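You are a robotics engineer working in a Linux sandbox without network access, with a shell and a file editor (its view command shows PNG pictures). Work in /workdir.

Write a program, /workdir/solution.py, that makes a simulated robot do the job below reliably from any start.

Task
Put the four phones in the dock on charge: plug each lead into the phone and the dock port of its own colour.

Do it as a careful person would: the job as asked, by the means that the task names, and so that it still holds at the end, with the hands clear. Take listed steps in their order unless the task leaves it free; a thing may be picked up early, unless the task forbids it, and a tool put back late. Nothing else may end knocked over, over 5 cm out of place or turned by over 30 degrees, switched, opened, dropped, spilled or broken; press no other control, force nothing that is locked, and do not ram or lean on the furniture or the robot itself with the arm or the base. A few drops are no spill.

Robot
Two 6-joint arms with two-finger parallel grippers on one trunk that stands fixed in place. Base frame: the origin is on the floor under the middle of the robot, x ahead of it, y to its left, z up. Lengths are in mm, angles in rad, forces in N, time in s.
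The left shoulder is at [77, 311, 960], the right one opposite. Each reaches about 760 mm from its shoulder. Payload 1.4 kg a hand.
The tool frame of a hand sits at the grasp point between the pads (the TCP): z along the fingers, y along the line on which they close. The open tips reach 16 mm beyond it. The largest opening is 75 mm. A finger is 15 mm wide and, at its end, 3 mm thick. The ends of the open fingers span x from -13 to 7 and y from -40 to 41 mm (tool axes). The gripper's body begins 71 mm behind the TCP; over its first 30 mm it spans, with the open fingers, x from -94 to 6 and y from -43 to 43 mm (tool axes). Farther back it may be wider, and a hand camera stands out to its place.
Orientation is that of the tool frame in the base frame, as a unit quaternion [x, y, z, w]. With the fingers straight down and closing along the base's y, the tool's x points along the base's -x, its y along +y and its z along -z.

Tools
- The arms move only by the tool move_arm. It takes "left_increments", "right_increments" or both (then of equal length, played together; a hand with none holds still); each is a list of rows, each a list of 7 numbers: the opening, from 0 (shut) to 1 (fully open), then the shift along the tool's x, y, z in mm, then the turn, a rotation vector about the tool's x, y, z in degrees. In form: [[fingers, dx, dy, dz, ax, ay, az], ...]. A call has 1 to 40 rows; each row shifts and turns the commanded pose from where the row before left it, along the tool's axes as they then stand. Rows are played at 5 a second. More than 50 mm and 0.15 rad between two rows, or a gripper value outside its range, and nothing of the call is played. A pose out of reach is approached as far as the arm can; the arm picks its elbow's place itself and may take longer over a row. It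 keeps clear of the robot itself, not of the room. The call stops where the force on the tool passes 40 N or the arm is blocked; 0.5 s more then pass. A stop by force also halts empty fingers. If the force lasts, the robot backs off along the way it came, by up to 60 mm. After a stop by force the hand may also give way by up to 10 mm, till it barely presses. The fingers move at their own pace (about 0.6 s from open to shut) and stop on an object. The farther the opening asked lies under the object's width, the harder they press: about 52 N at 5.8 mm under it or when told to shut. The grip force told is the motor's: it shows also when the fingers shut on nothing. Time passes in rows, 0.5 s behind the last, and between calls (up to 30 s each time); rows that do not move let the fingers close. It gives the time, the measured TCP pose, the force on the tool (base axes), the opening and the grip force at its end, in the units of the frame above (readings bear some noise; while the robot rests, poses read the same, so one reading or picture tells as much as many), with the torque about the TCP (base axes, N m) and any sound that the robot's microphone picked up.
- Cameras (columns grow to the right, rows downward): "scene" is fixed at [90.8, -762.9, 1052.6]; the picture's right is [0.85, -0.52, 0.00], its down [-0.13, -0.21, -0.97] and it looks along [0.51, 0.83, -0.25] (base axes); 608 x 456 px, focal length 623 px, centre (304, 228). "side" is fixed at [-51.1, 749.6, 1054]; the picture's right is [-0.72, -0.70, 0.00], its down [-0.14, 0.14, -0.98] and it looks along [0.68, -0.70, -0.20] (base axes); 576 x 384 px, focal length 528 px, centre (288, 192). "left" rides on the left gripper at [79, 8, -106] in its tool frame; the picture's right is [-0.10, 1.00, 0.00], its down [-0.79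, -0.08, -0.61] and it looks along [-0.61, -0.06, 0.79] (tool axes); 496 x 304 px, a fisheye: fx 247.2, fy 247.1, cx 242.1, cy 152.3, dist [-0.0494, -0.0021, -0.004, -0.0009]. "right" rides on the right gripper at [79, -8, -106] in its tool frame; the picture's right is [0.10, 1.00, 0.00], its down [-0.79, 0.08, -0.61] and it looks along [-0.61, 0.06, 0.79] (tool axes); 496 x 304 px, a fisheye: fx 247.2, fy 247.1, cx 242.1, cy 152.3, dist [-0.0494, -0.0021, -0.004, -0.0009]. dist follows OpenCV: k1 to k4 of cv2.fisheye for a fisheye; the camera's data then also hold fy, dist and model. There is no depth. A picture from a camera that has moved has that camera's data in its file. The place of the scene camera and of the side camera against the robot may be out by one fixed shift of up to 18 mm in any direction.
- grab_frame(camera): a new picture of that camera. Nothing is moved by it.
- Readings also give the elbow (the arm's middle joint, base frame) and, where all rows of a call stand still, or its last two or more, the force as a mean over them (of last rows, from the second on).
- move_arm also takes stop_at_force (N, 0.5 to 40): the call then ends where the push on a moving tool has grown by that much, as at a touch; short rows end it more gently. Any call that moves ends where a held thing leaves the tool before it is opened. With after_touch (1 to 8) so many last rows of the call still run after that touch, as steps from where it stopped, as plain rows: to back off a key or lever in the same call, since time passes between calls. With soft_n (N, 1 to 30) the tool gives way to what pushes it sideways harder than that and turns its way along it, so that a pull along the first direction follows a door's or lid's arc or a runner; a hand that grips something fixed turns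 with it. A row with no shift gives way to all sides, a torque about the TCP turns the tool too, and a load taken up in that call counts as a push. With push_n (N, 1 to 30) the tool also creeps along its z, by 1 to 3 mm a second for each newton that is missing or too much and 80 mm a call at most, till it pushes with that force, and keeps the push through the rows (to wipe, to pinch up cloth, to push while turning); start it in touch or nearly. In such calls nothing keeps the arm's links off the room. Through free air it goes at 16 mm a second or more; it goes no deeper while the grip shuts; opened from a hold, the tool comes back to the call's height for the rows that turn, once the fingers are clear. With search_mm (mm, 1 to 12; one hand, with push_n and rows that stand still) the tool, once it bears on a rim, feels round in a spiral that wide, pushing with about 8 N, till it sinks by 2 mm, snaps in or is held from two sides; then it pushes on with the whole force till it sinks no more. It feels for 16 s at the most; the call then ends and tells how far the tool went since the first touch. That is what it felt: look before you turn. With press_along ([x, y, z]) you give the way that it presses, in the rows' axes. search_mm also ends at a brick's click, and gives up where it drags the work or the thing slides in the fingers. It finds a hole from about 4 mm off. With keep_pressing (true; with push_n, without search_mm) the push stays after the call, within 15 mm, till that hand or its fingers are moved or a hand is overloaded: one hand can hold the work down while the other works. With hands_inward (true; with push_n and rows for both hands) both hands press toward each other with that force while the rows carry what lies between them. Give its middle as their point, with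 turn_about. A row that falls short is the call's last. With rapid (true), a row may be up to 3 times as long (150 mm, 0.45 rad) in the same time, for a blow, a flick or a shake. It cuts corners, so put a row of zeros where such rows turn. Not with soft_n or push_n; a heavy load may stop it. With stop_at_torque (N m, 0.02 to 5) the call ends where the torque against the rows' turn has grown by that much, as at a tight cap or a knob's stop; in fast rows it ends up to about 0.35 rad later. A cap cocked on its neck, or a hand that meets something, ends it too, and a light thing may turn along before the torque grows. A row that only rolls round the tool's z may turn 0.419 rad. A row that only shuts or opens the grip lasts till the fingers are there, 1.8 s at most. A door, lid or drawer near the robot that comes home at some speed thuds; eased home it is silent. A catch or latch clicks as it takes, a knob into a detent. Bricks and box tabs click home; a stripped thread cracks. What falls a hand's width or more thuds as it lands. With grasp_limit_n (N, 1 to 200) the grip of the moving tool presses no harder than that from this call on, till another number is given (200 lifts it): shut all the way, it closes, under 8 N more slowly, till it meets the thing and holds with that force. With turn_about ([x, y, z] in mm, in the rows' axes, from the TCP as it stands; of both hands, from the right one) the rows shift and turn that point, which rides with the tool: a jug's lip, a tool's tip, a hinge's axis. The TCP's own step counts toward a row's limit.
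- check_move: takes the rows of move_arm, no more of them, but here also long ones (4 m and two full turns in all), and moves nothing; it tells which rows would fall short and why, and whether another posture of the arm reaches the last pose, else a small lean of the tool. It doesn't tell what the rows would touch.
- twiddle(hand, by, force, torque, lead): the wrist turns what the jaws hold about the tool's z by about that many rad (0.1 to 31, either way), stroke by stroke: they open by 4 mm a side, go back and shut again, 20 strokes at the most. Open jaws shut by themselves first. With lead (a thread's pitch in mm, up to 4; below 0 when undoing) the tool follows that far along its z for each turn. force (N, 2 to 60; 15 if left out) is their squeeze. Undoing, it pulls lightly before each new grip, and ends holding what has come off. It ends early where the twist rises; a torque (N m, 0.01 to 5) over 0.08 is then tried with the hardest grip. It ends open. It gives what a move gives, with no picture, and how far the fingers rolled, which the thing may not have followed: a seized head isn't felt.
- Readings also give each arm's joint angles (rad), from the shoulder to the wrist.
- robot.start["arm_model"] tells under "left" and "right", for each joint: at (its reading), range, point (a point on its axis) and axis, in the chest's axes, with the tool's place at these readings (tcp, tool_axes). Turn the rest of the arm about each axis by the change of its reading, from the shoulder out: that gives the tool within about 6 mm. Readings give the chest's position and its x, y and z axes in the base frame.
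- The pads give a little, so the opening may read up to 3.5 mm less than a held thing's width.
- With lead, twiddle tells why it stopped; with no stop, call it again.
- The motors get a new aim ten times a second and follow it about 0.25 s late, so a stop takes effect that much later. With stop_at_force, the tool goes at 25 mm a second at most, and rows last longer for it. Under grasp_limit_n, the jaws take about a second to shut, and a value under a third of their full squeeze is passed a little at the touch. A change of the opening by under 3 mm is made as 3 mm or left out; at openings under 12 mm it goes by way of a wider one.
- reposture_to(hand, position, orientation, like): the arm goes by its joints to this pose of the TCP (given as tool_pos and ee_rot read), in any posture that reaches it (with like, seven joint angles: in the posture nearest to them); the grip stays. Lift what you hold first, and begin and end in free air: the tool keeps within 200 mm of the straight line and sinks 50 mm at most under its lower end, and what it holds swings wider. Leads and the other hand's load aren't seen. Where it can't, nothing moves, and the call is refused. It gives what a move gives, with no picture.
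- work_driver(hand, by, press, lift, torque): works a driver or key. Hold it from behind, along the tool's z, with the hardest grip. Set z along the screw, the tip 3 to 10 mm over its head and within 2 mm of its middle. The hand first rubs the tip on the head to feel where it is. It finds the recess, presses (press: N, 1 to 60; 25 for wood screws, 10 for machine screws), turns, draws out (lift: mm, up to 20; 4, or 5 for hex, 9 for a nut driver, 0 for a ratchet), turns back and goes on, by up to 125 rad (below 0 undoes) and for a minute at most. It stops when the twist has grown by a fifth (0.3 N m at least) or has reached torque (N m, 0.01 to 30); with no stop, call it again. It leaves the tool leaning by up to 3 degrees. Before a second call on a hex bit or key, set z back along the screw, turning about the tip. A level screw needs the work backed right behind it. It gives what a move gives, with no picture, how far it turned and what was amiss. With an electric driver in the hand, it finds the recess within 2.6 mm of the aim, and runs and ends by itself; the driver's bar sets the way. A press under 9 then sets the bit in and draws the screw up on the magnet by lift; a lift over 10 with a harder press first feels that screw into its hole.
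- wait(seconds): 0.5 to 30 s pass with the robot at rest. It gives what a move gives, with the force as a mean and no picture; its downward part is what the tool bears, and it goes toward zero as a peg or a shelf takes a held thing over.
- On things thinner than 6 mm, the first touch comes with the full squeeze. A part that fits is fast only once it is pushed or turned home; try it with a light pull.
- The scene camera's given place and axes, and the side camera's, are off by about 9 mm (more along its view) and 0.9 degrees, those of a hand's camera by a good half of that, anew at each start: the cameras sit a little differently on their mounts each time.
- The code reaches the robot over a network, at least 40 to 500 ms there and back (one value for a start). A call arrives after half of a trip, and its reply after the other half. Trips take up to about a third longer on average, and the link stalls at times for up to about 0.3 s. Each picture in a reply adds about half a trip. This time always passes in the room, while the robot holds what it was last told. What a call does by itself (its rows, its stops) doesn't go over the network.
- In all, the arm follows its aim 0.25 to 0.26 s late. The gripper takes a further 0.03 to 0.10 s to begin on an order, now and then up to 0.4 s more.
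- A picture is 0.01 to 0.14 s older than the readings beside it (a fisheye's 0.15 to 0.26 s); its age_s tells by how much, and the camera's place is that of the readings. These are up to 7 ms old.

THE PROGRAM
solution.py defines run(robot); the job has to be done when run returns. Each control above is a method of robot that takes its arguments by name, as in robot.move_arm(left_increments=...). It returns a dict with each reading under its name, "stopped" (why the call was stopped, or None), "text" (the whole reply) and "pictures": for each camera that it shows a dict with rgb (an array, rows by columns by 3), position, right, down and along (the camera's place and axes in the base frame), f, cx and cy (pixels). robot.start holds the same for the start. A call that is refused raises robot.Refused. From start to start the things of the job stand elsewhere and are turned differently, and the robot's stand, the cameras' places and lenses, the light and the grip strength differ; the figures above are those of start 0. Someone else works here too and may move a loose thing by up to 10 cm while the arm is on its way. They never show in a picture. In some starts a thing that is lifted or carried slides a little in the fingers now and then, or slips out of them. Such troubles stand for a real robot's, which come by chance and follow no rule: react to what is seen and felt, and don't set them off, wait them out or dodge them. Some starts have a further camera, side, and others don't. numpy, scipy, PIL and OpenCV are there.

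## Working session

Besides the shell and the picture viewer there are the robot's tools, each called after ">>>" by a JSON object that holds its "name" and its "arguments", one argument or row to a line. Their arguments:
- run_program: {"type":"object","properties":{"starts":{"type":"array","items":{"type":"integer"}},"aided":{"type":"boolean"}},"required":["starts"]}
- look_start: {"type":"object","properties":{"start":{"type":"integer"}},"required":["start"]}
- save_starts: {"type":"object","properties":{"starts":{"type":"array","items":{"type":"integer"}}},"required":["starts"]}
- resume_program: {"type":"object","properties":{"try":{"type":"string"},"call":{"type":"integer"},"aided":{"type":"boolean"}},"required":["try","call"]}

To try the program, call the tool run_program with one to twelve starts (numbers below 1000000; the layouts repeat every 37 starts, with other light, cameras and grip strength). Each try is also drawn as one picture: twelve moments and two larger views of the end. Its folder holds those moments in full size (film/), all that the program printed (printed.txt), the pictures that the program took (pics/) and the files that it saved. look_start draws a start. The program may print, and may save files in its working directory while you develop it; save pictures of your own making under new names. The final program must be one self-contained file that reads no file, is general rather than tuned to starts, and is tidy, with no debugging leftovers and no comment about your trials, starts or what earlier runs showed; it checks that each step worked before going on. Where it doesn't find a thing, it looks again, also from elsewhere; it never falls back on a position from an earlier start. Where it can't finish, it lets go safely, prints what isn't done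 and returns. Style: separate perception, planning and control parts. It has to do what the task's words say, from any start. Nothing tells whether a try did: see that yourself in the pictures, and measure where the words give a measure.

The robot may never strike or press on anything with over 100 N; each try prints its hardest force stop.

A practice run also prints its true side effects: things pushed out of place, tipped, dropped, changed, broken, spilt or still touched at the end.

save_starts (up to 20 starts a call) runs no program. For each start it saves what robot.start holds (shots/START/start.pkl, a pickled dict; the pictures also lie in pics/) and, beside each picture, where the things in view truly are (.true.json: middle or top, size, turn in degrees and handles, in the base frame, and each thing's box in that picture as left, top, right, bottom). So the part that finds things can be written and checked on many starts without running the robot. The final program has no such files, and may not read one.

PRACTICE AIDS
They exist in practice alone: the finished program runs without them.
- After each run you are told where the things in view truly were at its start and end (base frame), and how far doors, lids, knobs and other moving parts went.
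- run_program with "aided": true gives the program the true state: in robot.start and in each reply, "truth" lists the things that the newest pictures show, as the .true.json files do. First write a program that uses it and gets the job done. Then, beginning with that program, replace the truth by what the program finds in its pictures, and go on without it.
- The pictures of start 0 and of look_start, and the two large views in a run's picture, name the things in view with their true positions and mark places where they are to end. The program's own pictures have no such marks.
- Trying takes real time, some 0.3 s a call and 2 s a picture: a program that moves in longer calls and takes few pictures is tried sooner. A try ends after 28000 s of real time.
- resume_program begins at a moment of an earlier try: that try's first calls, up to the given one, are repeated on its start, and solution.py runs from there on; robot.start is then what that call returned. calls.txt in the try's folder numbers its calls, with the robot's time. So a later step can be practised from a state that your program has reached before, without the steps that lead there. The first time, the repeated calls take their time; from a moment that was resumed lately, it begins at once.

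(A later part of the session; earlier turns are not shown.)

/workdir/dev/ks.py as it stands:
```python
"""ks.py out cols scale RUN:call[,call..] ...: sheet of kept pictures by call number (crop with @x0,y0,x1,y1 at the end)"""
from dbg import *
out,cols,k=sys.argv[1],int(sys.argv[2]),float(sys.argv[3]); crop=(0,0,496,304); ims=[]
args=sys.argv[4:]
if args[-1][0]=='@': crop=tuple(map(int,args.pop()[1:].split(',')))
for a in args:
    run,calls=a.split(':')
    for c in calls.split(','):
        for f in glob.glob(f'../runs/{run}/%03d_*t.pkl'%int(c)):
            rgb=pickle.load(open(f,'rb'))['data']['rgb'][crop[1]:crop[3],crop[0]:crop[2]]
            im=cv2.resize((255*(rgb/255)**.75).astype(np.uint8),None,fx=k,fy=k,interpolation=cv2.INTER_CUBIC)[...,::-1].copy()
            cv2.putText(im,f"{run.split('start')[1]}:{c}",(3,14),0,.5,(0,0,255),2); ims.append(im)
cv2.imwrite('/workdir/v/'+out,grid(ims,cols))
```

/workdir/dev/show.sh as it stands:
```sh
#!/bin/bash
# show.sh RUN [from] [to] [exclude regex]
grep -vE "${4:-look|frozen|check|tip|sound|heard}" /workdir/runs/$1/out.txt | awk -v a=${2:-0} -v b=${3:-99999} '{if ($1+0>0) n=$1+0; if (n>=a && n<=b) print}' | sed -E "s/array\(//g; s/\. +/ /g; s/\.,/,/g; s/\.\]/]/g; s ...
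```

```bash
cd /workdir; cat src/e_control.py
```

```text
# ======================================================================================
# Control
# ======================================================================================

HOLD_FORCE = 23.0
# Force and pitch of the pushes on a plug, one after another; the last ones rock a plug that jams.
STRAIGHT_PUSHES = ((6, 0), (10, 0), (13, 0), (15, 0), (17, 0), (19, 0), (21, 0))
ROCKING_PUSHES = ((20, 4), (20, -4), (22, 8), (22, -8), (23, 0))
# A tip that has not gone on into its port at this force stands on the rim.
ENTRY_FORCE = 17
# A hand that is seen this far beyond home has slid along the plug; one that is only felt so far beyond it drives the dock away.
SLIP_LIMIT, GIVE_LIMIT = 4.0, 12.0
AIM_OFFSETS = ((0, -0.3), (0, -1.5), (0, 1.2), (1.5, -0.3), (-1.5, -0.3))
# The hand makes up for so much pitch of a plug in its fingers.
PITCH_LIMIT = 14.0
# A hand that touches the bench lies about this much higher than the camera makes it.
TOUCH_HEIGHT = 1.0
# How much less than its width the opening reads on a plug.
PAD_GIVE = 1.2
# How far the fingertips give way for each newton across them, unseen by the motors.
HAND_GIVE = 0.3
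# How far a hand that carries the dock by its wall goes before the dock follows.
PINCH_GIVE = 10.0
# An arm that falls short of its way by no more than this goes on.
SHORTFALL_LIMIT = 14.0


class Arm:
    """One arm with its gripper and camera, moved by true hand poses in the dock frame."""

    def __init__(self, robot, side, dock):
        self.robot, self.side, self.dock = robot, side, dock
        self.sign = 1 if side == "left" else -1
        self.chain = Chain(robot.start, side)
        self.calibration = Calibration(self.chain, level(0, 0, BENCH_HEIGHT))
        self.partner = self.sighting = self.load = self.braced = None
        self.opening, self.adrift = FULL_OPENING, False
        self.note(robot.start)
        self.command = self.read
        self.mount = self.given_mount = invert(self.read) @ Picture(robot.start["pictures"][side]).read_pose

    def note(self, reply):
        tool = frame(Rotation.from_quat(reply[self.side + "_ee_rot"]).as_matrix(), reply[self.side + "_tool_pos"])
        self.read = tool @ frame(origin=TIP_CORNER)
        self.posture = list(reply[self.side + "_joint angles"])
        self.angles = self.chain.inverse(self.read, np.array(self.posture)[Chain.JOINTS])[0]
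        self.width = reply[self.side + "_gripper_width"]
        self.force = np.array(reply[self.side + "_force"])

    @property
    def hand(self):
        return self.calibration.hand(self.angles)

    @property
    def shoulder(self):
        return carry(invert(self.calibration.dock), self.chain.points[0])

    @property
    def camera(self):
        return self.hand @ self.mount

    def reading_for(self, hand):
        return self.chain.forward(self.calibration.angles(hand, self.angles)[0])[0]

    def rows_through(self, readings, speed=None):
        """Rows that ease from pose to pose; without a speed, one long row for each."""
        rows, to_tool, angles = [], frame(origin=-TIP_CORNER), self.chain.inverse(self.command, self.angles)[0]
        for start, end in zip([self.command] + readings, readings):
            move = untwist(invert(start @ to_tool) @ end @ to_tool)
            before, angles = angles, self.chain.inverse(end, angles)[0]
            length = max(np.linalg.norm(move[:3]), 6 * np.linalg.norm(move[3:]), 300 * np.abs(angles - before).max())
            count = 1 + int(8 * length / speed) if speed else 1
            shift = move[:3]
            for share in np.diff(-np.cos(np.linspace(0, np.pi, count + 1)) / 2):
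                rows.append([self.opening / FULL_OPENING, *(share * shift).tolist(), *(share * move[3:]).tolist()])
                shift = shift @ twist([0, 0, 0, *share * move[3:]])[:3, :3]
        return rows

    def play(self, readings, speed=60, rest=2):
        """Send the arm through poses as its motors read them, then let it come to rest."""
        rows = self.rows_through(readings, speed) + [[self.opening / FULL_OPENING] + [0.0] * 6] * rest
        for first in range(0, len(rows), 40):
            before, call = self.read, rows[first:first + 40]
            reply = self.robot.move_arm(**{self.side + "_increments": call})
            self.note(reply)
            self.dock.hear(reply)
            for row in call:
                self.command = self.command @ frame(origin=-TIP_CORNER) @ twist(row[1:]) @ frame(origin=TIP_CORNER)
            went = untwist(invert(before) @ self.read)
            self.calibration.travel(np.linalg.norm(went[:3]) + 3 * np.linalg.norm(went[3:]))
            fell_short = "out of reach" in reply["text"]
            self.adrift |= fell_short
            if reply["stopped"] or (fell_short and apart(self.read, self.command) > SHORTFALL_LIMIT):
                for arm in (self, self.partner) if reply["stopped"] else (self,):
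                    arm.note(reply)
                    arm.command, arm.adrift = arm.read, True
                raise Trouble(f"the {self.side} arm was held up")
        if readings:
            self.command = readings[-1]

    def anchor(self):
        """After a stop the commanded pose is only roughly known: set it anew, in free air."""
        if self.adrift:
            self.command, self.adrift = self.read, False
            tool = self.command @ frame(origin=-TIP_CORNER)
            self.note(self.robot.reposture_to(hand=self.side, position=tool[:3, 3].tolist(), like=self.posture,
                                              orientation=Rotation.from_matrix(tool[:3, :3]).as_quat().tolist()))

    def move(self, *hands, speed=100):
        """Go through poses in free air; part of the lag that is left is allowed for from then on."""
        self.play([self.reading_for(hand) for hand in hands], speed, rest=4)
        self.command = shifted(self.command, (self.read[:3, 3] - self.command[:3, 3]) / 2)

    def rise(self):
        """Lift a low hand straight up, leaning it otherwise on the way if the arm needs that."""
        if self.hand[2, 3] < TRAVEL_HEIGHT - 10:
            tops = [at_height(self.hand, TRAVEL_HEIGHT) @ twist([0, 0, 0, 0, turn, 0]) for turn in (0, 10, -10, 20, -20)]
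            self.move(next(self.within_reach(tops), tops[0]), speed=230)

    def fly(self, hand, opening):
        """Go up, across and down to a pose; the fingers open wide only well above the things."""
        if opening > self.opening + 10:
            self.rise()
        self.opening = opening
        self.move(*route(self.hand, hand), speed=230)

    def spans(self, hand, bend=LEAST_ELBOW_BEND):
        """Whether the joints get to a pose with the elbow still bent and none at its end."""
        angles, miss = self.calibration.angles(hand, self.angles)
        return miss < 0.5 and angles[2] > bend and np.abs(angles[:, None] - self.chain.limits).min() > 0.06

    def can_reach(self, *hands, bend=LEAST_ELBOW_BEND):
        """Whether the arm gets through these poses without meeting the robot itself."""
        if not all(self.spans(hand, bend) for hand in hands):
            return False
        rows = self.rows_through([self.reading_for(hand) for hand in hands])
        return "fall short" not in self.robot.check_move(**{self.side + "_increments": rows})["text"]

    def within_reach(self, hands):
        """Those of these poses that the arm can fly to, first the ones that it gets to with ease."""
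        return (hand for bend in (EASY_ELBOW_BEND, LEAST_ELBOW_BEND) for hand in hands if self.can_reach(*route(self.hand, hand), bend=bend))

    def fly_near(self, hand):
        """Go with open fingers to a high pose, or as near to it as the arm gets with ease."""
        self.rise()
        easy = (self.shoulder + (330, -self.sign * 40, 0) - hand[:3, 3]) * (1, 1, 0)
        for share, lean in sorted(itertools.product(np.arange(0, 1, 0.08), range(0, 31, 3)), key=lambda way: way[0] + way[1] / 40):
            nearer = shifted(hand, share * easy) @ twist([0, 0, 0, 0, -lean, 0])
            if self.spans(shifted(nearer, 20 * X_AXIS), EASY_ELBOW_BEND) and self.can_reach(*route(self.hand, nearer)):
                return self.fly(nearer, FULL_OPENING)
        raise Trouble(f"the {self.side} arm has no way to go")

    def brace(self):
        """Before bearing on something, note the command and by how much the joints trail it."""
        self.braced = self.command, self.chain.inverse(self.command, self.angles)[0] - self.angles

    def press(self, hand, force, point=(0, 0, 0)):
        """Bear with a force at a point of the hand, which is to have this pose under it.

        The joints are springs: each is aimed on by its unloaded lag and by its share of the load.
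        """
        force = self.calibration.dock[:3, :3] @ force
        load = self.chain.forward(self.angles)[1].T @ np.r_[force, np.cross(self.read[:3, :3] @ point, force)]
        aim = self.calibration.angles(hand, self.angles)[0] + self.braced[1] + load / Chain.STIFFNESS
        self.play([self.chain.forward(aim)[0]])

    def ease_off(self, shift):
        """If the arm bears on something, take it back to where it was braced, and on by a shift."""
        if self.braced:
            command, self.braced = self.braced[0], None
            self.calibration.loosen_dock(1.5)
            self.play([shifted(command, self.calibration.dock[:3, :3] @ shift)], speed=50)

    def set_opening(self, opening):
        self.opening, self.load = opening, None
        self.play([], rest=3)

    def settle(self, hand, point=(0, 0, 0), tolerance=(1.0, 1.0, 1.0), tries=5):
        """Work off the joints' lag until a point of the hand is where this pose puts it, or meets something."""
        free = self.force
        for _ in range(tries):
            miss = carry(hand, point) - carry(self.hand, point)
            there = np.all(np.abs(miss) < tolerance) and np.linalg.norm(untwist(invert(hand) @ self.hand)[3:]) < 1.2
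            if there or np.linalg.norm(self.force - free) > 14:
                return
            self.play([self.reading_for(hand) @ invert(self.read) @ self.command], rest=1)

    def photograph(self):
        reply = self.robot.grab_frame(camera=self.side)
        self.dock.hear(reply)
        picture = Picture(reply["pictures"][self.side])
        picture.hide_fingers(invert(self.mount), self.width)
        if self.load:
            picture.hide(carry(invert(self.mount), plug_hull(*self.load)))
        return picture

    def look(self, play=0.5):
        """Take a picture; if it shows the dock, learn from it where the hand is."""
        self.calibration.loosen(play)
        picture, hand = self.photograph(), self.hand
        self.sighting = fit_dock(picture, hand, self.mount, self.calibration.doubt(self.angles),
                                 self.dock.paints, self.dock.plug_boxes())
        if self.sighting:
            self.calibration.absorb(self.angles, hand @ twist(self.sighting.values), self.sighting.information)
        return picture


def locate_dock(arm):
    """Find the dock and where the camera sits on the hand, and calibrate the arm on both."""
    pictures = []
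    for x, y, z, yaw, tilt in ((330, 90, 200, 0, 15), (330, -20, 220, 0, 20), (380, 120, 200, -10, 25), (300, 200, 240, -15, 10)):
        arm.calibration = Calibration(arm.chain, level(0, 0, BENCH_HEIGHT))
        arm.fly_near(hand_pose((x, arm.sign * y, z), arm.sign * yaw, tilt))
        found = search_dock(arm.photograph(), arm.read @ arm.mount)
        if found is None:
            continue
        arm.calibration = Calibration(arm.chain, found[0])
        mount = None
        while mount is None and len(pictures) < 6:
            arm.fly_near(hand_pose((20 - 15 * len(pictures), arm.sign * (300 + 20 * len(pictures)), 130), 0, 0))
            pictures.append(arm.photograph())
            mount = find_camera_mount(pictures, arm.given_mount)
        if mount is None:
            break
        arm.mount, arm.dock.paints = mount, found[1]
        sightings = 0
        for x, y, z, yaw, tilt in ((-30, 100, 150, 0, 5), (-20, 30, 130, 0, 15), (-10, 60, 105, 20, 25), (-15, 190, 105, -25, 10)):
            arm.fly_near(hand_pose((x, arm.sign * y, z), arm.sign * yaw, tilt))
            arm.look()
            sightings += arm.sighting is not None
        if sightings >= 3 and arm.sighting:
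            return
        pictures = pictures[-1:]
    raise Trouble(f"the {arm.side} camera did not find the dock")


def park(arm):
    """Take the load off the hand, lift it straight up and take it aside."""
    arm.ease_off(2 * X_AXIS)
    aside = hand_pose((20, arm.sign * max(300, arm.sign * arm.shoulder[1]), 150), 0, 5)
    if apart(arm.hand, aside) > 20:
        arm.fly_near(aside)
    arm.anchor()


def slide_dock(arm, start, way, distance, weight=0.0):
    """Take the braced hand along a way till the dock, met at start, has slid so far, pushing no harder than it takes.

    A hand that bears some of the dock's weight keeps its height. Another gives way upwards, since
    bearing down would make the dock stick and then lurch. Returns how far the dock seems to have gone.
    """
    force, lift, gone = 2.0, weight, (arm.hand - start)[:3, 3] @ way
    while gone - HAND_GIVE * force < distance - 2 and force < 30 and (arm.width > 1 or not weight):
        rise = 0 if weight else np.clip(arm.hand[2, 3] - start[2, 3], -4, 10)
        arm.press(shifted(start, (gone + 2) * way + rise * Z_AXIS), force * way + lift * Z_AXIS)
        step = (arm.hand - start)[:3, 3] @ way - gone
        gone += step
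        force += 2.0 * (step < 1.5) - 1.0 * (step > 3.5)
        lift = weight or np.clip(lift + 0.5 * (arm.force[2] + 2), -5, 16)
    arm.ease_off((gone - HAND_GIVE * force) * way)
    return gone - HAND_GIVE * force


def push_dock(arm, touching, way, distance):
    """Slide the dock with shut fingers that meet it at this pose."""
    before = shifted(touching, -7 * way)
    if not arm.can_reach(*route(arm.hand, before)):
        raise Trouble("there is no room to push the dock")
    arm.fly(at_height(before, 75), 0)
    sight_dock(arm)
    arm.move(before, speed=60)
    arm.brace()
    gone = slide_dock(arm, touching, way, distance)
    park(arm)
    for each in (arm, arm.partner):
        each.calibration.shift_dock(max(0, gone) * way)


def lift_dock(arm, distance):
    """Take the dock's rear wall by the corner, raise that a little and carry it away from the arm's side."""
    corner, way = np.array([DOCK_DEPTH - 2.5, arm.sign * (DOCK_HALF_WIDTH - 8.5), RAIL_TOP - 3]), -arm.sign * Y_AXIS
    view = next(arm.within_reach([hand_pose(corner + 25 * way + 30 * Z_AXIS, -arm.sign * 90, tilt) for tilt in (10, 17, 24)]), None)
    if view is None:
        raise Trouble("the dock's corner is out of reach")
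    hand = frame(view[:3, :3], corner)
    above = shifted(hand, 10 * Z_AXIS)
    arm.fly(view, FULL_OPENING)
    arm.opening = 18
    for _ in range(2):
        arm.look()
        arm.move(above)
        arm.settle(above, tolerance=(0.6, 0.6, 1))
    arm.brace()
    for height, force in ((5, 0), (1, 0), (0, 3), (0, 6)):
        arm.press(shifted(hand, height * Z_AXIS), -force * Z_AXIS)
    try:
        arm.set_opening(0)
        if not 3 < arm.width < 9:
            raise Trouble("the fingers missed the dock's wall")
        hand = arm.hand
        for force in (0, 6, 10, 13, 16, 19, 22):
            arm.press(at_height(hand, arm.hand[2, 3] + 1), force * Z_AXIS)
            if arm.hand[2, 3] - hand[2, 3] > 5 + HAND_GIVE * force:
                break
        slide_dock(arm, at_height(hand, arm.hand[2, 3]), way, distance + PINCH_GIVE, force)
    finally:
        arm.set_opening(18)
    park(arm)


def seat_phones(arm):
    """With open fingers, push the two phones on the arm's side back against the dock's rear wall."""
    touching = hand_pose((-10, arm.sign * RAILS_Y[1], PHONE_PORT_Z - 5), 0, 30)
    before = next(arm.within_reach([shifted(touching, -gap * X_AXIS) for gap in (26, 20, 14)]), None)
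    if before is not None:
        arm.fly(at_height(before, 75), FULL_OPENING)
        arm.look()
        arm.move(before, speed=60)
        arm.brace()
        for short, force in ((7, 0), (0, 2), (0, 5), (0, 8)):
            arm.press(shifted(touching, -short * X_AXIS), force * X_AXIS)
        park(arm)


def touch_bench(arm, hand):
    """Lower the fingertips from a little above this pose till they stand lightly on the bench."""
    above = shifted(hand, 6 * Z_AXIS)
    arm.move(above, speed=60)
    arm.settle(above)
    lag, free = invert(arm.read) @ arm.command, arm.force[2]
    for height in np.arange(2.0, -15, -2.0):
        before = arm.hand[2, 3]
        arm.play([arm.reading_for(shifted(hand, height * Z_AXIS)) @ lag], rest=1)
        behind, sunk, push = arm.hand[2, 3] - height, before - arm.hand[2, 3], arm.force[2] - free
        if (behind > 2.6 and sunk < 1.2) or (behind > 1 and push > 10):
            for relief in arm.hand[2, 3] + np.array([-1.0, 0.0, 1.0]):
                if arm.force[2] - free > 8 and relief > height:
                    arm.play([arm.reading_for(at_height(hand, relief)) @ lag], rest=1)
            return
    raise Trouble("the fingers did not meet the bench")


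def pick_up(arm, grip):
    """Take a lying plug from just above it. Returns its pose in the hand."""
    shape, paint, pose = grip.plug.shape, grip.plug.paint, grip.plug.pose
    stance = invert(flat(pose)) @ grip.hand
    hand = flat(pose) @ level(-2.5, 0, 0) @ stance
    for tries_left in (2, 1, 0):
        touch_bench(arm, hand)
        picture = arm.look()
        pose = at_height(pose, arm.hand[2, 3] - hand[2, 3] - TOUCH_HEIGHT + shape.height / 2)
        refined = refine_plug(picture, arm.camera, shape, paint, pose)
        if refined is not None:
            pose = refined
        elif paint_shown(picture, arm.camera, shape, paint, pose) < 0.5:
            raise Trouble("the plug is not between the fingers")
        hand = flat(pose) @ stance
        miss = (arm.hand[:3, 3] - hand[:3, 3]) @ flat(pose)[:3, :3]
        if (abs(miss[0]) < 2 and abs(miss[1]) < 3) or not tries_left:
            break
        arm.move(shifted(arm.hand, 6 * Z_AXIS), speed=60)
    # The closing pads turn the plug in line with them and draw it to their middle.
    bench = flat(arm.hand, arm.hand[2, 3] - hand[2, 3] - TOUCH_HEIGHT) @ invert(flat(stance))
    held = invert(arm.hand) @ bench @ level(-miss[0], 0, shape.height / 2)
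    close_on(arm, shape, held, play=0.9 if grip.kind == PLUG_IN else 6.0)
    return held


def close_on(arm, shape, held, play=0.9):
    """Shut the fingers on a plug; open them again unless they feel its width."""
    opening = arm.opening
    arm.set_opening(0)
    width = arm.width + PAD_GIVE
    if abs(width - shape.width) > play:
        arm.set_opening(opening)
        raise Trouble(f"the {shape.name} plug measured {width:.1f} mm between the fingers")
    arm.load = shape, held


def pinch_cord(arm, grip):
    """Take the cord of a lying plug from just above it."""
    site = flat(grip.hand)
    found = BenchMap(arm.look(), arm.camera, arm.dock.boxes(), site[:3, 3], 50).cord_near(grip.plug.paint, site)
    if found is None:
        raise Trouble("the cord is not where it was")
    hand = found @ invert(site) @ grip.hand
    if clearance(carry(hand, hand_hull(grip.opening)), arm.dock.boxes()) < 1:
        raise Trouble("the cord lies too near the dock")
    touch_bench(arm, hand)
    arm.set_opening(0)


def put_down(arm, way):
    """Set down what the fingers hold at the end of a way, and lift them clear of it."""
    try:
        arm.move(*way[:-1])
        touch_bench(arm, way[-1])
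    finally:
        arm.set_opening(arm.width + 10)
        arm.move(shifted(arm.hand, HOVER_HEIGHT * Z_AXIS))


def rake(arm, way):
    """From just above the first pose of a way, draw the shut fingertips lightly over the bench."""
    arm.look()
    touch_bench(arm, way[0])
    lag, rise = invert(arm.read) @ arm.command, (arm.hand[2, 3] - way[0][2, 3]) * Z_AXIS
    arm.play([arm.reading_for(shifted(hand, rise)) @ lag for hand in way[1:]], speed=80)
    arm.move(shifted(arm.hand, HOVER_HEIGHT * Z_AXIS))


def check_hold(arm, shape):
    if arm.width < shape.width - 4:
        raise Trouble("the plug slipped out of the fingers")


def sight_dock(arm):
    """A picture that shows the dock where it is expected."""
    for play in (0.5, 2.0):
        picture = arm.look(play)
        if arm.sighting:
            return picture
    raise Trouble("the dock is not where it was")


def examine_plug(arm, shape, paint, held, port):
    """The pose that a plug has in the hand now, after it was taken as held."""
    check_hold(arm, shape)
    now = find_held_plug(arm.look(), arm.mount, shape, paint, held)
    if now is None:
        raise Trouble("the plug does not show between the fingers")
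    change = untwist(invert(held) @ now)
    arm.load = shape, held @ twist(change / max(1, abs(change[4]) / PITCH_LIMIT))
    if abs(change[4]) > PITCH_LIMIT or not can_plug_in(arm, shape, now, port):
        raise Trouble("the plug has tipped in the fingers")
    return now


def hold_dock(arm, port_y):
    """Press the dock down with shut fingers, so that it stays put while a plug is pushed in."""
    hand = next(arm.within_reach(hold_poses(arm, port_y)), None)
    if hand is None:
        raise Trouble("the other hand cannot reach the dock to hold it")
    above = shifted(hand, 16 * Z_AXIS)
    arm.fly(above, 0)
    arm.look()
    arm.settle(above, tolerance=(3, 1, 3))
    arm.brace()
    for share in (0, 0.5, 1):
        arm.press(at_height(hand, min(RAIL_TOP, arm.hand[2, 3])), -share * HOLD_FORCE * Z_AXIS)
    if arm.force[2] < HOLD_FORCE / 3:
        raise Trouble("the holding hand does not bear on the dock")


def line_up(arm, shape, held, aim):
    """Bring the tip of the held plug onto the axis of a port, then just before it.

    Returns False if it meets the dock too early, as a plug does that has slid forward in the fingers.
    """
    gap = max(5.0, -carry(arm.hand @ held, shape.tip * X_AXIS)[0])
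    arm.move(*(before_port(aim, shape, distance) @ invert(held) for distance in (gap, 5.0)), speed=60)
    sight_dock(arm)
    goal = before_port(aim, shape, 2.0) @ invert(held)
    for _ in range(6):
        arm.settle(goal, carry(held, shape.tip * X_AXIS), (1.0, 0.4, 0.4), tries=3)
        check_hold(arm, shape)
        sight_dock(arm)
        miss = untwist(invert(aim) @ arm.hand @ held @ level(shape.tip + 2.0, 0, 0))
        if np.all(np.abs(miss) < (1.5, 0.6, 0.7, 1.5, 1.5, 1.5)):
            break
    return miss[0] > -2


def push_in(arm, shape, held, aim, pushes):
    """Creep along a port till the plug's tip meets something, push with growing force till it
    snaps home, then take the force off. Returns whether the tip went into the port."""
    tip, snaps = carry(held, shape.tip * X_AXIS), arm.dock.snaps

    def place():
        return carry(invert(aim) @ arm.hand, tip)

    def depth():
        return place()[0]

    def hand_for(goal, pitch=0, aside=(0, 0)):
        return aim @ twist([0, *aside, 0, pitch, 0]) @ level(goal - shape.tip, 0, 0) @ invert(held)

    for goal in depth() + np.arange(1.5, 7, 1.5):
        arm.brace()
        depths = [depth()]
        arm.settle(hand_for(goal), tip, (0.6, 0.4, 0.4), tries=2)
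        if depth() < goal - 1 or depth() > 3:
            break
    calibration, entered, trim = copy.deepcopy(arm.calibration), depth() > 4, np.zeros(3)
    with contextlib.suppress(Trouble):
        for force, pitch in pushes:
            if pitch and depths[-1] > shape.tip - 0.7:
                break
            # The port guides the plug: the hand follows it rather than bear against its sides.
            aside, push = np.clip(place()[1:], (-1.5, -2.5), (1.5, 0.5)), np.array([force, 0, -2.0 * entered])
            arm.press(hand_for(np.clip(depths[-1], 0, shape.tip) + 1.5, pitch, aside), push + trim, tip)
            if arm.dock.snaps > snaps:
                break
            arm.look(1.5)
            if arm.sighting or depth() > shape.tip + GIVE_LIMIT:
                depths.append(depth())
                if depths[-1] > shape.tip + SLIP_LIMIT:
                    entered &= not arm.sighting
                    break
                entered |= depths[-1] > min(max(depths[1], 0) + 1.2, 4.5)
                if force >= ENTRY_FORCE and not entered:
                    break
            # Make up for what the felt push lacks; a hand that bears upwards would tip the plug and jam it.
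            lacking = push + arm.force @ arm.calibration.dock[:3, :3]
            trim = np.clip(trim + 0.6 * (lacking - np.clip(lacking, -1.5, 1.5)), (0, 0, -18), (9, 0, 0))
    if arm.dock.snaps > snaps:
        entered, depths[1:] = True, [shape.tip]
    arm.calibration = calibration
    # The joints' friction leaves the fingers a little high when the load comes off.
    arm.ease_off((depths[-1] - depths[0] if entered else -2, 0, -1))
    return entered


def insert(arm, shape, paint, held, port):
    """Plug the held plug in, trying again a little aside where it meets the rim."""
    plain_view = arm.hand
    for y, z in AIM_OFFSETS:
        aim = shifted(port, (0, y, z))
        now = examine_plug(arm, shape, paint, held, port)
        if not line_up(arm, shape, now, aim):
            arm.move(before_port(aim, shape, 10) @ invert(now), plain_view, speed=60)
            break
        if push_in(arm, shape, now, aim, STRAIGHT_PUSHES + ROCKING_PUSHES):
            return
        arm.move(before_port(aim, shape, 5) @ invert(now), plain_view, speed=60)
        arm.settle(plain_view, tolerance=(3, 5, 3), tries=2)
    raise Trouble("the plug would not go in")


def grasp_in_port(arm, shape, pose):
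    """Take hold of a plug that stands part way in its port. Returns its pose in the hand."""
    held = holding(shape, GRIP_TILTS[shape][-1])
    hand = pose @ invert(held)
    for height in (60, 14):
        arm.fly(shifted(hand, height * Z_AXIS), shape.width + 8)
        arm.look()
    sight_dock(arm)
    arm.move(hand, speed=60)
    arm.settle(hand)
    close_on(arm, shape, held)
    return held
```

```bash
cd /workdir; ls runs/081_start236 | head -20; grep -n -i "trouble\|held up\|setback\|stop" runs/081_start236/out.txt | head; echo; grep -n -i "trouble\|held up\|setback\|stop" runs/081_start237/out.txt | head
```

```text
011_left.pkl
014_left.pkl
017_left.pkl
020_left.pkl
031_right.pkl
034_right.pkl
037_right.pkl
040_right.pkl
045_left.pkl
048_left.pkl
053_right.pkl
056_right.pkl
059_right.pkl
062_right.pkl
065_right.pkl
101_left.pkl
112_left.pkl
115_left.pkl
118_left.pkl
121_left.pkl
14:   !! 90 stopped in row 4 (right hand): the held thing left the tool; the commanded pose is now the measured one []
15:91 TROUBLE in lift_dock the right arm was held up

89:530 TROUBLE in pick_up the plug is not between the fingers
194:   !! 849 stopped in row 3 (left hand): the force on the tool passed its limit at 40 N (the readings are from after the stop); the commanded pose is now the measured one []
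195:849 TROUBLE in settle the right arm was held up
```

```bash
cd /workdir; W=220 bash dev/show.sh 081_start236 60 180 "frozen"; echo ------; W=220 bash dev/show.sh 081_start237 815 900 "frozen"
```

```text
91 TROUBLE in lift_dock the right arm was held up
-- recover
 look 101 left [-30 99 149 0 -5 -0] [0 0 0 0 0 0] None
 look 112 left [-35 93 148 1 -4 0] [4.9 -6.9 2.8 -1 0.7 -1.2] (237, 0.71)
121 located left [365.7 160.2 714.2 5.2 -0 0.3 0.8 -0.4 0.4 -1.2] [-0.8 -3.4 -5.5]
 look 132 right [-5 -105 166 -1 -1 -1] [-27.1 -5 -12.8 0.7 7.4 1.3] (153, 0.58)
 look 135 right [-29 -24 131 -0 -19 -1] [7.3 6.2 -2.1 0.9 -4.1 0.1] (263, 0.74)
 look 138 right [-20 -63 103 -20 -25 -0] [8.2 -4.9 -2.6 0.6 -1.3 0.2] (281, 0.75)
 look 141 right [-24 -186 102 25 -11 -1] [10.5 6.3 1.4 1.1 -2.4 -0.5] (170, 0.68)
141 located right [351.1 155.9 714.2 3.4 -0 0.9 2 0.1 -2 -1.6] [-0.7 -0.9 -3.9]
 look 178 left [-33 94 147 -1 -4 1] [2.3 -6.4 2.9 -0.9 0.3 0.4] (303, 0.9)
------
 818 touch [-2.6 -303.5 1.2 -54 -30.1 -0.3] aim [-2.9 -303.1] [1.8 1.4 5.1]
 look 819 right [-3 -303 1 -54 -30 -0] [0 0 0 0 0 0] None
820 picked slim w 12.2 [-2.4 -1 0.1] (0.38, 0.65)
 check 822 right hand would fall short: row 4 (row 4: the arm would meet the robots body; short by 211.0 mm and 0.262 rad; another posture of the arm reaches the last pos
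 823 carry [[6, -318, 72], [6, -318, 72], [-36, -250, 72], [-36, -41, 72], [-21, -41, 72], [-21, -41, 33]]
831 hold [66.3 165.4 49.3 -0.2 -9.4 0.3] [-1 0.5 25.9]
 832 in hand [-1.7 -3.3 0 ] ([-22, -43, 37], 1, 82)
 !! 849 stopped in row 3 (left hand): the force on the tool passed its limit at 40 N (the readings are from after the stop); the commanded pose is now the measured one []
849 TROUBLE in settle the right arm was held up
 859 touch [-58.6 -119.8 1.7 -54.5 -30 -0.5] aim [-58.5 -118.9] [-2.7 -2.5 6 ]
861 put down [-58.5 -118.9 0 -54.8 -30.1 -0.3]
-- recover
 880 plugs green [(slim, [-33, -146, 3, -28], 0.8, 272)]
 881 grip [-49 -137 0 -28 -30 -0] 27.0
 883 plugs green [(slim, [-29, -146, 1, -28], 0.69, 176)]
 888 touch [-48.2 -136.6 0.9 -27.2 -30.7 -0.4] aim [-47.9 -136.2] [-1.4 -0.6 9.3]
 896 touch [-49.9 -135.6 2.2 -26.1 -30.4 -0.1] aim [-50.8 -135.2] [0.6 1 3.9]
898 picked slim w 11.8 [0.3 -1 0.1] (0.76, 0.76)
 900 carry [[-34, -145, 72], [-21, -41, 72], [-21, -41, 33]]
```

```bash
cd /workdir; sed -n 1,30p runs/081_start236/out.txt | cut -c1-220; sed -n 76,95p runs/081_start236/calls.txt | cut -c1-250; echo; sed -n 180,200p runs/081_start237/out.txt | cut -c1-250;  sed -n 828,852p runs/081_start237/calls.txt | cut -c1-250
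```

```text
     look 11 left [-24.  93. 146.  -0.  -4.   1.] [-6.7 -6.7  3.9 -0.9  0.5  0. ] (303, 0.88)
20 located left [351.2 150.9 714.6  -1.1  -0.1   0.2   0.8  -0.4   0.5  -1.3] [-0.9 -3.3 -5.5]
     look 31 right [-10. -94. 157.  -1.  -3.  -1.] [-20.8   5.1  -3.9   1.4   1.8   1.2] (270, 0.85)
40 located right [351.3 145.9 715.5  -2.5  -0.6   0.7   0.5   0.5  -0.8  -2.5] [-1.  -0.8 -4. ]
frozen job042 at call 42
   45 plugs yellow [('slim', array([ 88., 390.,   4.,  34.]), 0.81, 320), ('wide', array([ 65., 427.,   4.,  35.]), 0.78, 326)]
   48 plugs purple [('slim', array([155., 291.,   4.,   4.]), 0.92, 337), ('wide', array([151., 334.,   5.,   6.]), 0.96, 337)]
48 under dock [-90.7  39.9]
frozen job050 at call 50
   53 plugs orange [('slim', array([ 103., -326.,    4.,   17.]), 0.68, 312), ('wide', array([  84., -287.,    4.,   22.]), 0.75, 300)]
   56 plugs green [('slim', array([ 213., -213.,    4.,   10.]), 0.75, 380)]
   59 plugs green [('wide', array([ 210., -172.,    4.,    8.]), 0.79, 332), ('slim', array([ 214., -214.,    4.,    8.]), 0.83, 328)]
59 under dock [  4.9 140.1]
   !! 90 stopped in row 4 (right hand): the held thing left the tool; the commanded pose is now the measured one []
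91 TROUBLE in lift_dock the right arm was held up
-- recover
     look 101 left [-30.  99. 149.   0.  -5.  -0.] [0. 0. 0. 0. 0. 0.] None
     look 112 left [-35.  93. 148.   1.  -4.   0.] [ 4.9 -6.9  2.8 -1.   0.7 -1.2] (237, 0.71)
121 located left [365.7 160.2 714.2   5.2  -0.    0.3   0.8  -0.4   0.4  -1.2] [-0.8 -3.4 -5.5]
     look 132 right [  -5. -105.  166.   -1.   -1.   -1.] [-27.1  -5.  -12.8   0.7   7.4   1.3] (153, 0.58)
     look 135 right [-29. -24. 131.  -0. -19.  -1.] [ 7.3  6.2 -2.1  0.9 -4.1  0.1] (263, 0.74)
     look 138 right [-20. -63. 103. -20. -25.  -0.] [ 8.2 -4.9 -2.6  0.6 -1.3  0.2] (281, 0.75)
     look 141 right [ -24. -186.  102.   25.  -11.   -1.] [10.5  6.3  1.4  1.1 -2.4 -0.5] (170, 0.68)
141 located right [351.1 155.9 714.2   3.4  -0.    0.9   2.    0.1  -2.   -1.6] [-0.7 -0.9 -3.9]
     look 178 left [-33.  94. 147.  -1.  -4.   1.] [ 2.3 -6.4  2.9 -0.9  0.3  0.4] (303, 0.9)
187 located left [364.3 159.3 714.8   4.8   0.1   0.    0.8  -0.3   0.4  -1.5] [-1.  -3.4 -5.4]
     look 198 right [ -18. -103.  161.   -1.   -6.   -1.] [-13.3  -2.7  -9.    1.5   1.7   1.3] (296, 0.88)
207 located right [365.1 154.5 720.1   4.   -0.5   0.1   0.4   1.2  -0.6  -2.8] [-0.9 -0.8 -3.9]
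      check 211 left hand would fall short: row 2 (row 2: the arm would meet the robot's body; short by 56.0 mm and 0.0 rad; no clear posture reaches the last pose from here; i
225 room 10
76 105.0 s move_arm
77 106.3 s move_arm
78 107.5 s move_arm
79 109.0 s move_arm
80 110.5 s move_arm
81 111.9 s move_arm
82 113.2 s move_arm
83 114.7 s move_arm
84 115.9 s move_arm
85 117.4 s move_arm
86 118.7 s move_arm
87 119.9 s move_arm
88 121.4 s move_arm
89 122.7 s move_arm
90 124.4 s move_arm
91 125.9 s move_arm
92 126.8 s reposture_to
93 130.7 s move_arm
94 130.9 s check_move
95 132.7 s move_arm

   794 grip [   3. -311.    0.  -56.  -30.   -0.] 27.0
     look 796 right [   2. -310.   29.  -55.  -30.   -0.] [0. 0. 0. 0. 0. 0.] None
   796 plugs green []
   802 touch [   1.  -310.9    1.   -55.7  -30.1   -0.1] aim [   1.8 -309.4] [-3.4  0.   5.8]
     look 803 right [   1. -311.    1.  -56.  -30.   -0.] [0. 0. 0. 0. 0. 0.] None
   809 touch [  -0.2 -305.     0.7  -56.8  -30.4   -0.3] aim [   0.4 -303.3] [-2.7  1.9  9. ]
     look 810 right [  -0. -305.    1.  -57.  -30.   -0.] [0. 0. 0. 0. 0. 0.] None
   818 touch [  -2.6 -303.5    1.2  -54.   -30.1   -0.3] aim [  -2.9 -303.1] [1.8 1.4 5.1]
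     look 819 right [  -3. -303.    1.  -54.  -30.   -0.] [0. 0. 0. 0. 0. 0.] None
820 picked slim w 12.2 [-2.4 -1.   0.1] (0.38, 0.65)
      check 822 right hand would fall short: row 4 (row 4: the arm would meet the robot's body; short by 211.0 mm and 0.262 rad; another posture of the arm reaches the last pos
   823 carry [array([   6., -318.,   72.]), array([   6., -318.,   72.]), array([ -36., -250.,   72.]), array([-36., -41.,  72.]), array([-21., -41.,  72.]), array([-21., -41.,  33.])]
831 hold [ 66.3 165.4  49.3  -0.2  -9.4   0.3] [-1.   0.5 25.9]
   832 in hand [-1.7 -3.3  0. ] (array([-22., -43.,  37.]), 1, 82)
   !! 849 stopped in row 3 (left hand): the force on the tool passed its limit at 40 N (the readings are from after the stop); the commanded pose is now the measured one []
849 TROUBLE in settle the right arm was held up
   859 touch [ -58.6 -119.8    1.7  -54.5  -30.    -0.5] aim [ -58.5 -118.9] [-2.7 -2.5  6. ]
861 put down [ -58.5 -118.9    0.   -54.8  -30.1   -0.3]
-- recover
frozen job877 at call 877
   880 plugs green [('slim', array([ -33., -146.,    3.,  -28.]), 0.8, 272)]
828 1242.1 s grab_frame
829 1244.0 s move_arm
830 1245.6 s move_arm
831 1247.1 s move_arm
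832 1247.4 s grab_frame
833 1247.8 s check_move
834 1250.6 s move_arm
835 1250.8 s grab_frame
836 1252.3 s move_arm
837 1253.9 s move_arm
838 1255.2 s move_arm
839 1255.5 s grab_frame
840 1257.0 s move_arm
841 1258.4 s move_arm
842 1259.8 s move_arm
843 1260.0 s grab_frame
844 1261.5 s move_arm
845 1262.9 s move_arm
846 1264.2 s move_arm
847 1264.5 s grab_frame
848 1266.0 s move_arm
849 1267.2 s move_arm
850 1267.4 s check_move
851 1267.7 s check_move
852 1275.0 s move_arm
```

```bash
cd /workdir; cat dev/harness.py | head -150
```

```text
"""dev only: wraps the robot and the program's steps to log them"""
import sys,pickle,time,traceback,functools
sys.path.insert(0,'/workdir/dev')
import core
from core import *
np.set_printoptions(precision=1,suppress=True,linewidth=220)
OUT=[None]; SPY=[None]; KEEP=[True]
def P(*a):
    if OUT[0] is None: OUT[0]=open('out.txt','w')
    print(*a,file=OUT[0],flush=True)
class Spy:
    def __init__(s,robot):
        s.robot=robot; s.start=robot.start; s.Refused=robot.Refused; s.n=0; s.T={}; s.last=robot.start; s.upd(robot.start); s.t0=time.time(); s.pics=0; SPY[0]=s
    def upd(s,r):
        for t in r.get('truth',[]): s.T[t['name']]=t
    def __getattr__(s,name):
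        f=getattr(s.robot,name)
        def g(**k):
            r=f(**k); s.n+=1; s.upd(r)
            if 'left_tool_pos' in r: s.last=r
            if r.get('stopped') or 'out of reach' in r['text'] and name=='move_arm': P('   !!',s.n,r.get('stopped'),[l for l in r['text'].split('\n') if 'reach' in l])
            if name=='check_move' and 'fall short' in r['text']: P('      check',s.n,r['text'][:160].replace('\n',' '))
            if True:
                for l in r['text'].split('\n'):
                    if 'sound' in l or 'heard' in l: P('      ',s.n,l[:120])
            return r
        return g
    def show(s,name):
        t=s.T.get(name); d=s.T.get('charging dock')
        if not t or not d: return None
        D=level(*d['centre'][:2],720,d['yaw']+90)@level(-72,0,0)
        return carry(invert(D),t['centre']).round(0),round((t.get('yaw',0)-d['yaw']+180)%360-180),t.get('tilt')
def dump(name,obj):
    pickle.dump(obj,open(name+'.pkl','wb'))
def keep(arm,picture,tag,**more):
    dump('%03d_%s'%(arm.robot.n,tag),dict(data=picture.data,hand=arm.hand,mount=arm.mount,width=arm.width,read=arm.read,angles=arm.angles,truth=dict(arm.robot.T),dock=arm.calibration.dock,paints=arm.dock.paints,occupied=[(s,h.name) for s,h in arm.dock.occupied],load=plug_hull(*arm.load) if arm.load else None,doubt=arm.calibration.doubt(arm.angles),**more))
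_init=Picture.__init__
def init(self,data): _init(self,data); self.data=data
Picture.__init__=init
def pose6(T): return np.r_[T[:3,3],Rotation.from_matrix(T[:3,:3]).as_euler('ZYX',degrees=True)]
def hand6(H): return np.r_[H[:3,3],Rotation.from_matrix(H[:3,:3]@np.diag([-1,1,-1])).as_euler('ZYX',degrees=True)]
def freeze(name,job,**more):
    arms=[job.left,job.right]; r=arms[0].robot
    for a in arms: a.robot=None
    tried,job.tried=job.tried,[]
    dump(name,dict(job=job,n=r.n,**more))
    job.tried=tried
    for a in arms: a.robot=r
    P('frozen',name,'at call',r.n)
def thaw(path,spy):
    d=pickle.load(open(path,'rb')); j=d['job']
    for a in (j.left,j.right): a.robot=spy; a.adrift=getattr(a,'adrift',False); a.posture=spy.start[a.side+'_joint angles']
    j.plugged,j.dock.occupied,j.dock.latched=({(s,WIDE if sh==WIDE else SLIM) for s,sh in S} for S in (j.plugged,j.dock.occupied,j.dock.latched))
    if not hasattr(j,'takers'): j.takers={(s,h):j.own_arm(s) for s in range(4) for h in (WIDE,SLIM)}
    j.takers={(s,WIDE if h==WIDE else SLIM):a for (s,h),a in j.takers.items()}
    j.tried=[]; j.combs=0; j.dock.popped=False
    spy.n=d['n']; return d
def wrap(owner,name,after=None,before=None):
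    if not hasattr(owner,name): return
    f=getattr(owner,name)
    @functools.wraps(f)
    def g(*a,**k):
        if before: before(*a,**k)
        try: r=f(*a,**k)
        except Trouble as e:
            if not getattr(e,'told',0): P(SPY[0].n,'TROUBLE in',name,e); e.told=1
            raise
        if after: after(r,*a,**k)
        return r
    setattr(owner,name,g)
N=lambda:SPY[0].n
def lead_truth(paint): return {sh.name:SPY[0].show(f'{sh.name} {COLOURS[paint]} plug') for sh in (WIDE,SLIM)}
CTX={}
def instrument():
    look=Arm.look
    def look2(a,*x,**k):
        H=a.hand; p=look(a,*x,**k); CTX['jump']=untwist(invert(H)@a.hand)
        if KEEP[0]: keep(a,p,a.side,sighted=a.sighting is not None)
        CTX['sight']=a.sighting and (a.sighting.inliers,round(float(a.sighting.share),2))
        if np.abs(CTX['jump']).max()>4 or a.sighting is None: P('     look',N(),a.side,hand6(a.hand).round(0),CTX['jump'],CTX['sight'])
        return p
    Arm.look=look2
    fp=core.fit_plug
    def fp2(*a,**k):
        r=fp(*a,**k); CTX.setdefault('fits',[]).append(r); return r
    core.fit_plug=fp2
    def clear(*a,**k): CTX['fits']=[]
    def shares(): s=[round(float(f.share),2) for f,_ in CTX['fits']]; return s if len(s)<5 else (s[0],max(s))
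    wrap(core,'locate_dock',lambda r,a:P(N(),'located',a.side,a.calibration.state[:10],untwist(invert(a.given_mount)@a.mount)[:3]))
    wrap(core,'find_plugs',lambda r,p,c,b,paint,sh:P('  ',N(),'plugs',COLOURS[paint],[(l.shape.name,pose6(l.pose)[:4].round(0),round(float(l.quality),2),round(l.distance)) for l in r]))
    def told(r,nm,pl,f):
        if r is None or r.way: P('  ',N(),'plan',nm,pl.shape.name,'fussy' if f else '',*([None] if r is None else [hand6(r.hand).round(0),r.opening,hand6(r.way[-1]).round(0)]))
        else: P('  ',N(),'grip',hand6(r.hand).round(0),r.opening)
    wrap(core,'plan_grip',lambda r,a,pl,o,f:told(r,'grip',pl,f))
    wrap(core,'plan_shift',lambda r,a,t,pl,o,f:told(r,'shift',pl,f))
    wrap(core,'plan_draw',lambda r,a,t,pl,o,f,k:told(r,k,pl,f))
    wrap(core,'plan_comb',lambda r,a,s,h:P('  ',N(),'plan comb',r and [hand6(w).round(0) for w in r]))
    wrap(core,'rake',lambda r,a,w:P(N(),'raked',hand6(a.hand),a.force))
    def tk(r,j):
        t=''.join(a.side[0] for a in j.takers.values())
        if t!=CTX.get('tk'): P(N(),'takers',t)
        CTX['tk']=t
    wrap(Job,'share_out_ports',tk)
    wrap(BenchMap,'lies_over',lambda r,b,pl,p:r and P('  ',N(),'lies over',COLOURS[pl.paint],pl.shape.name))
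    wrap(core,'plan_lift',lambda r,a,pl:told(r,'lift',pl,False))
    wrap(core,'run_under_dock',lambda r,p:P(N(),'under dock',np.array(r)))
    wrap(core,'lift_dock',lambda r,a,d:P(N(),'lifted dock',round(d),*([SPY[0].T['charging dock']['centre']] if SPY[0].T else [])))
    wrap(Job,'take_lead_off',None,lambda j,*a:freeze('job%03d'%N(),j))
    wrap(core,'plan_room',lambda r,*a:P(N(),'room',r))
    wrap(core,'push_dock',lambda r,a,*d:P(N(),'pushed dock',*([SPY[0].T['charging dock']['centre']] if SPY[0].T else [])))
    wrap(core,'touch_bench',lambda r,a,h:P('  ',N(),'touch',hand6(a.hand),'aim',hand6(h)[:2],a.force))
    wrap(core,'pick_up',lambda r,a,g:P(N(),'picked',g.plug.shape.name,'w',a.width,untwist(invert(flat(g.plug.pose,g.plug.shape.height/2))@g.hand@r)[[0,2,4]],shares()),clear)
    def tipinfo(a,shape,held,aim): return pose6(invert(aim)@a.hand@held@level(shape.tip,0,0))
    def tr(a,shape,aim):
        slot=int(np.argmin([abs(port_pose(k,shape)[1,3]-aim[1,3]) for k in range(4)]))
        return [SPY[0].show(f'{shape.name} {COLOURS[a.dock.paints[slot]]} plug')] if SPY[0].T else []
    wrap(core,'find_held_plug',lambda r,p,m,shape,paint,held:P('  ',N(),'in hand',None if r is None else untwist(invert(held)@r)[[0,2,4]],*([SPY[0].show(f'{shape.name} {COLOURS[paint]} plug')] if SPY[0].T else [])))
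    wrap(core,'plan_carry',lambda r,a,shape,held,*x:P('  ',N(),'carry',[pose6(h@held)[:3].round(0) for h in r]))
    wrap(core,'hold_dock',lambda r,a,y:P(N(),'hold',hand6(a.hand),a.force))
    wrap(core,'line_up',lambda r,a,shape,held,aim:P('  ',N(),'lined up',tipinfo(a,shape,held,aim),CTX['sight'],a.force,*tr(a,shape,aim)))
    def prepush(a,shape,held,aim,pu): CTX['push']=(shape,held,aim)
    def pushed(r,a,shape,held,aim,pu): CTX['push']=None; P('  ',N(),'pushed',r,a.force,*tr(a,shape,aim))
    wrap(core,'push_in',pushed,prepush)
    def looked(r,a,*x,**k):
        if CTX.get('push'):
            shape,held,aim=CTX['push']; P('      ',N(),'tip',tipinfo(a,shape,held,aim),'F',a.force,*tr(a,shape,aim))
    wrap(Arm,'look',looked)
    for n in ('insert','examine_plug','grasp_in_port','check_hold','sight_dock','close_on'): wrap(core,n)
    wrap(core,'put_down',lambda r,a,way:P(N(),'put down',hand6(way[-1])))
    wrap(core,'pinch_cord',lambda r,a,g:P(N(),'pinched',a.width))
    def settled(r,a,*x,**k):
        if CTX.get('push'):
            shape,held,aim=CTX['push']; P('      ',N(),'tip~',tipinfo(a,shape,held,aim)[:3],'F',a.force)
    wrap(Arm,'settle',settled)
    wrap(core,'find_seated_plug',lambda r,p,c,shape,paint,port:P(N(),'seated',shape.name,COLOURS[paint],r and round(r,1),shares(),*([lead_truth(paint)] if SPY[0].T else [])),clear)
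    wrap(Job,'approach_lead'); wrap(Job,'recover',None,lambda j:(P('-- recover'),CTX.update(push=None)))
    wrap(Job,'connect',None,lambda j,slot,*a,**k:j.loose(slot) and (P('== connect',slot,'t',round(time.time()-SPY[0].t0)),freeze('job%03d'%N(),j)))
    wrap(Job,'advance',None,lambda j,*a,**k:freeze('job%03d'%N(),j))
    wrap(Job,'finish',lambda r,j:P('FINISHED',len(j.plugged),'calls',N(),'clock',SPY[0].last['clock']))
```

```bash
cd /workdir/dev; python3 ks.py a1.png 3 1.0 081_start237:832,835,839,843,847; ls ../v | tail -3; ls ../runs/081_start237/film | head -20
```

```text
w6.png
w7.png
z4.png
00_0s.png
01_55s.png
02_105s.png
03_157s.png
04_245s.png
05_378s.png
06_589s.png
07_776s.png
08_959s.png
09_1126s.png
10_1385s.png
11_1646s.png
```

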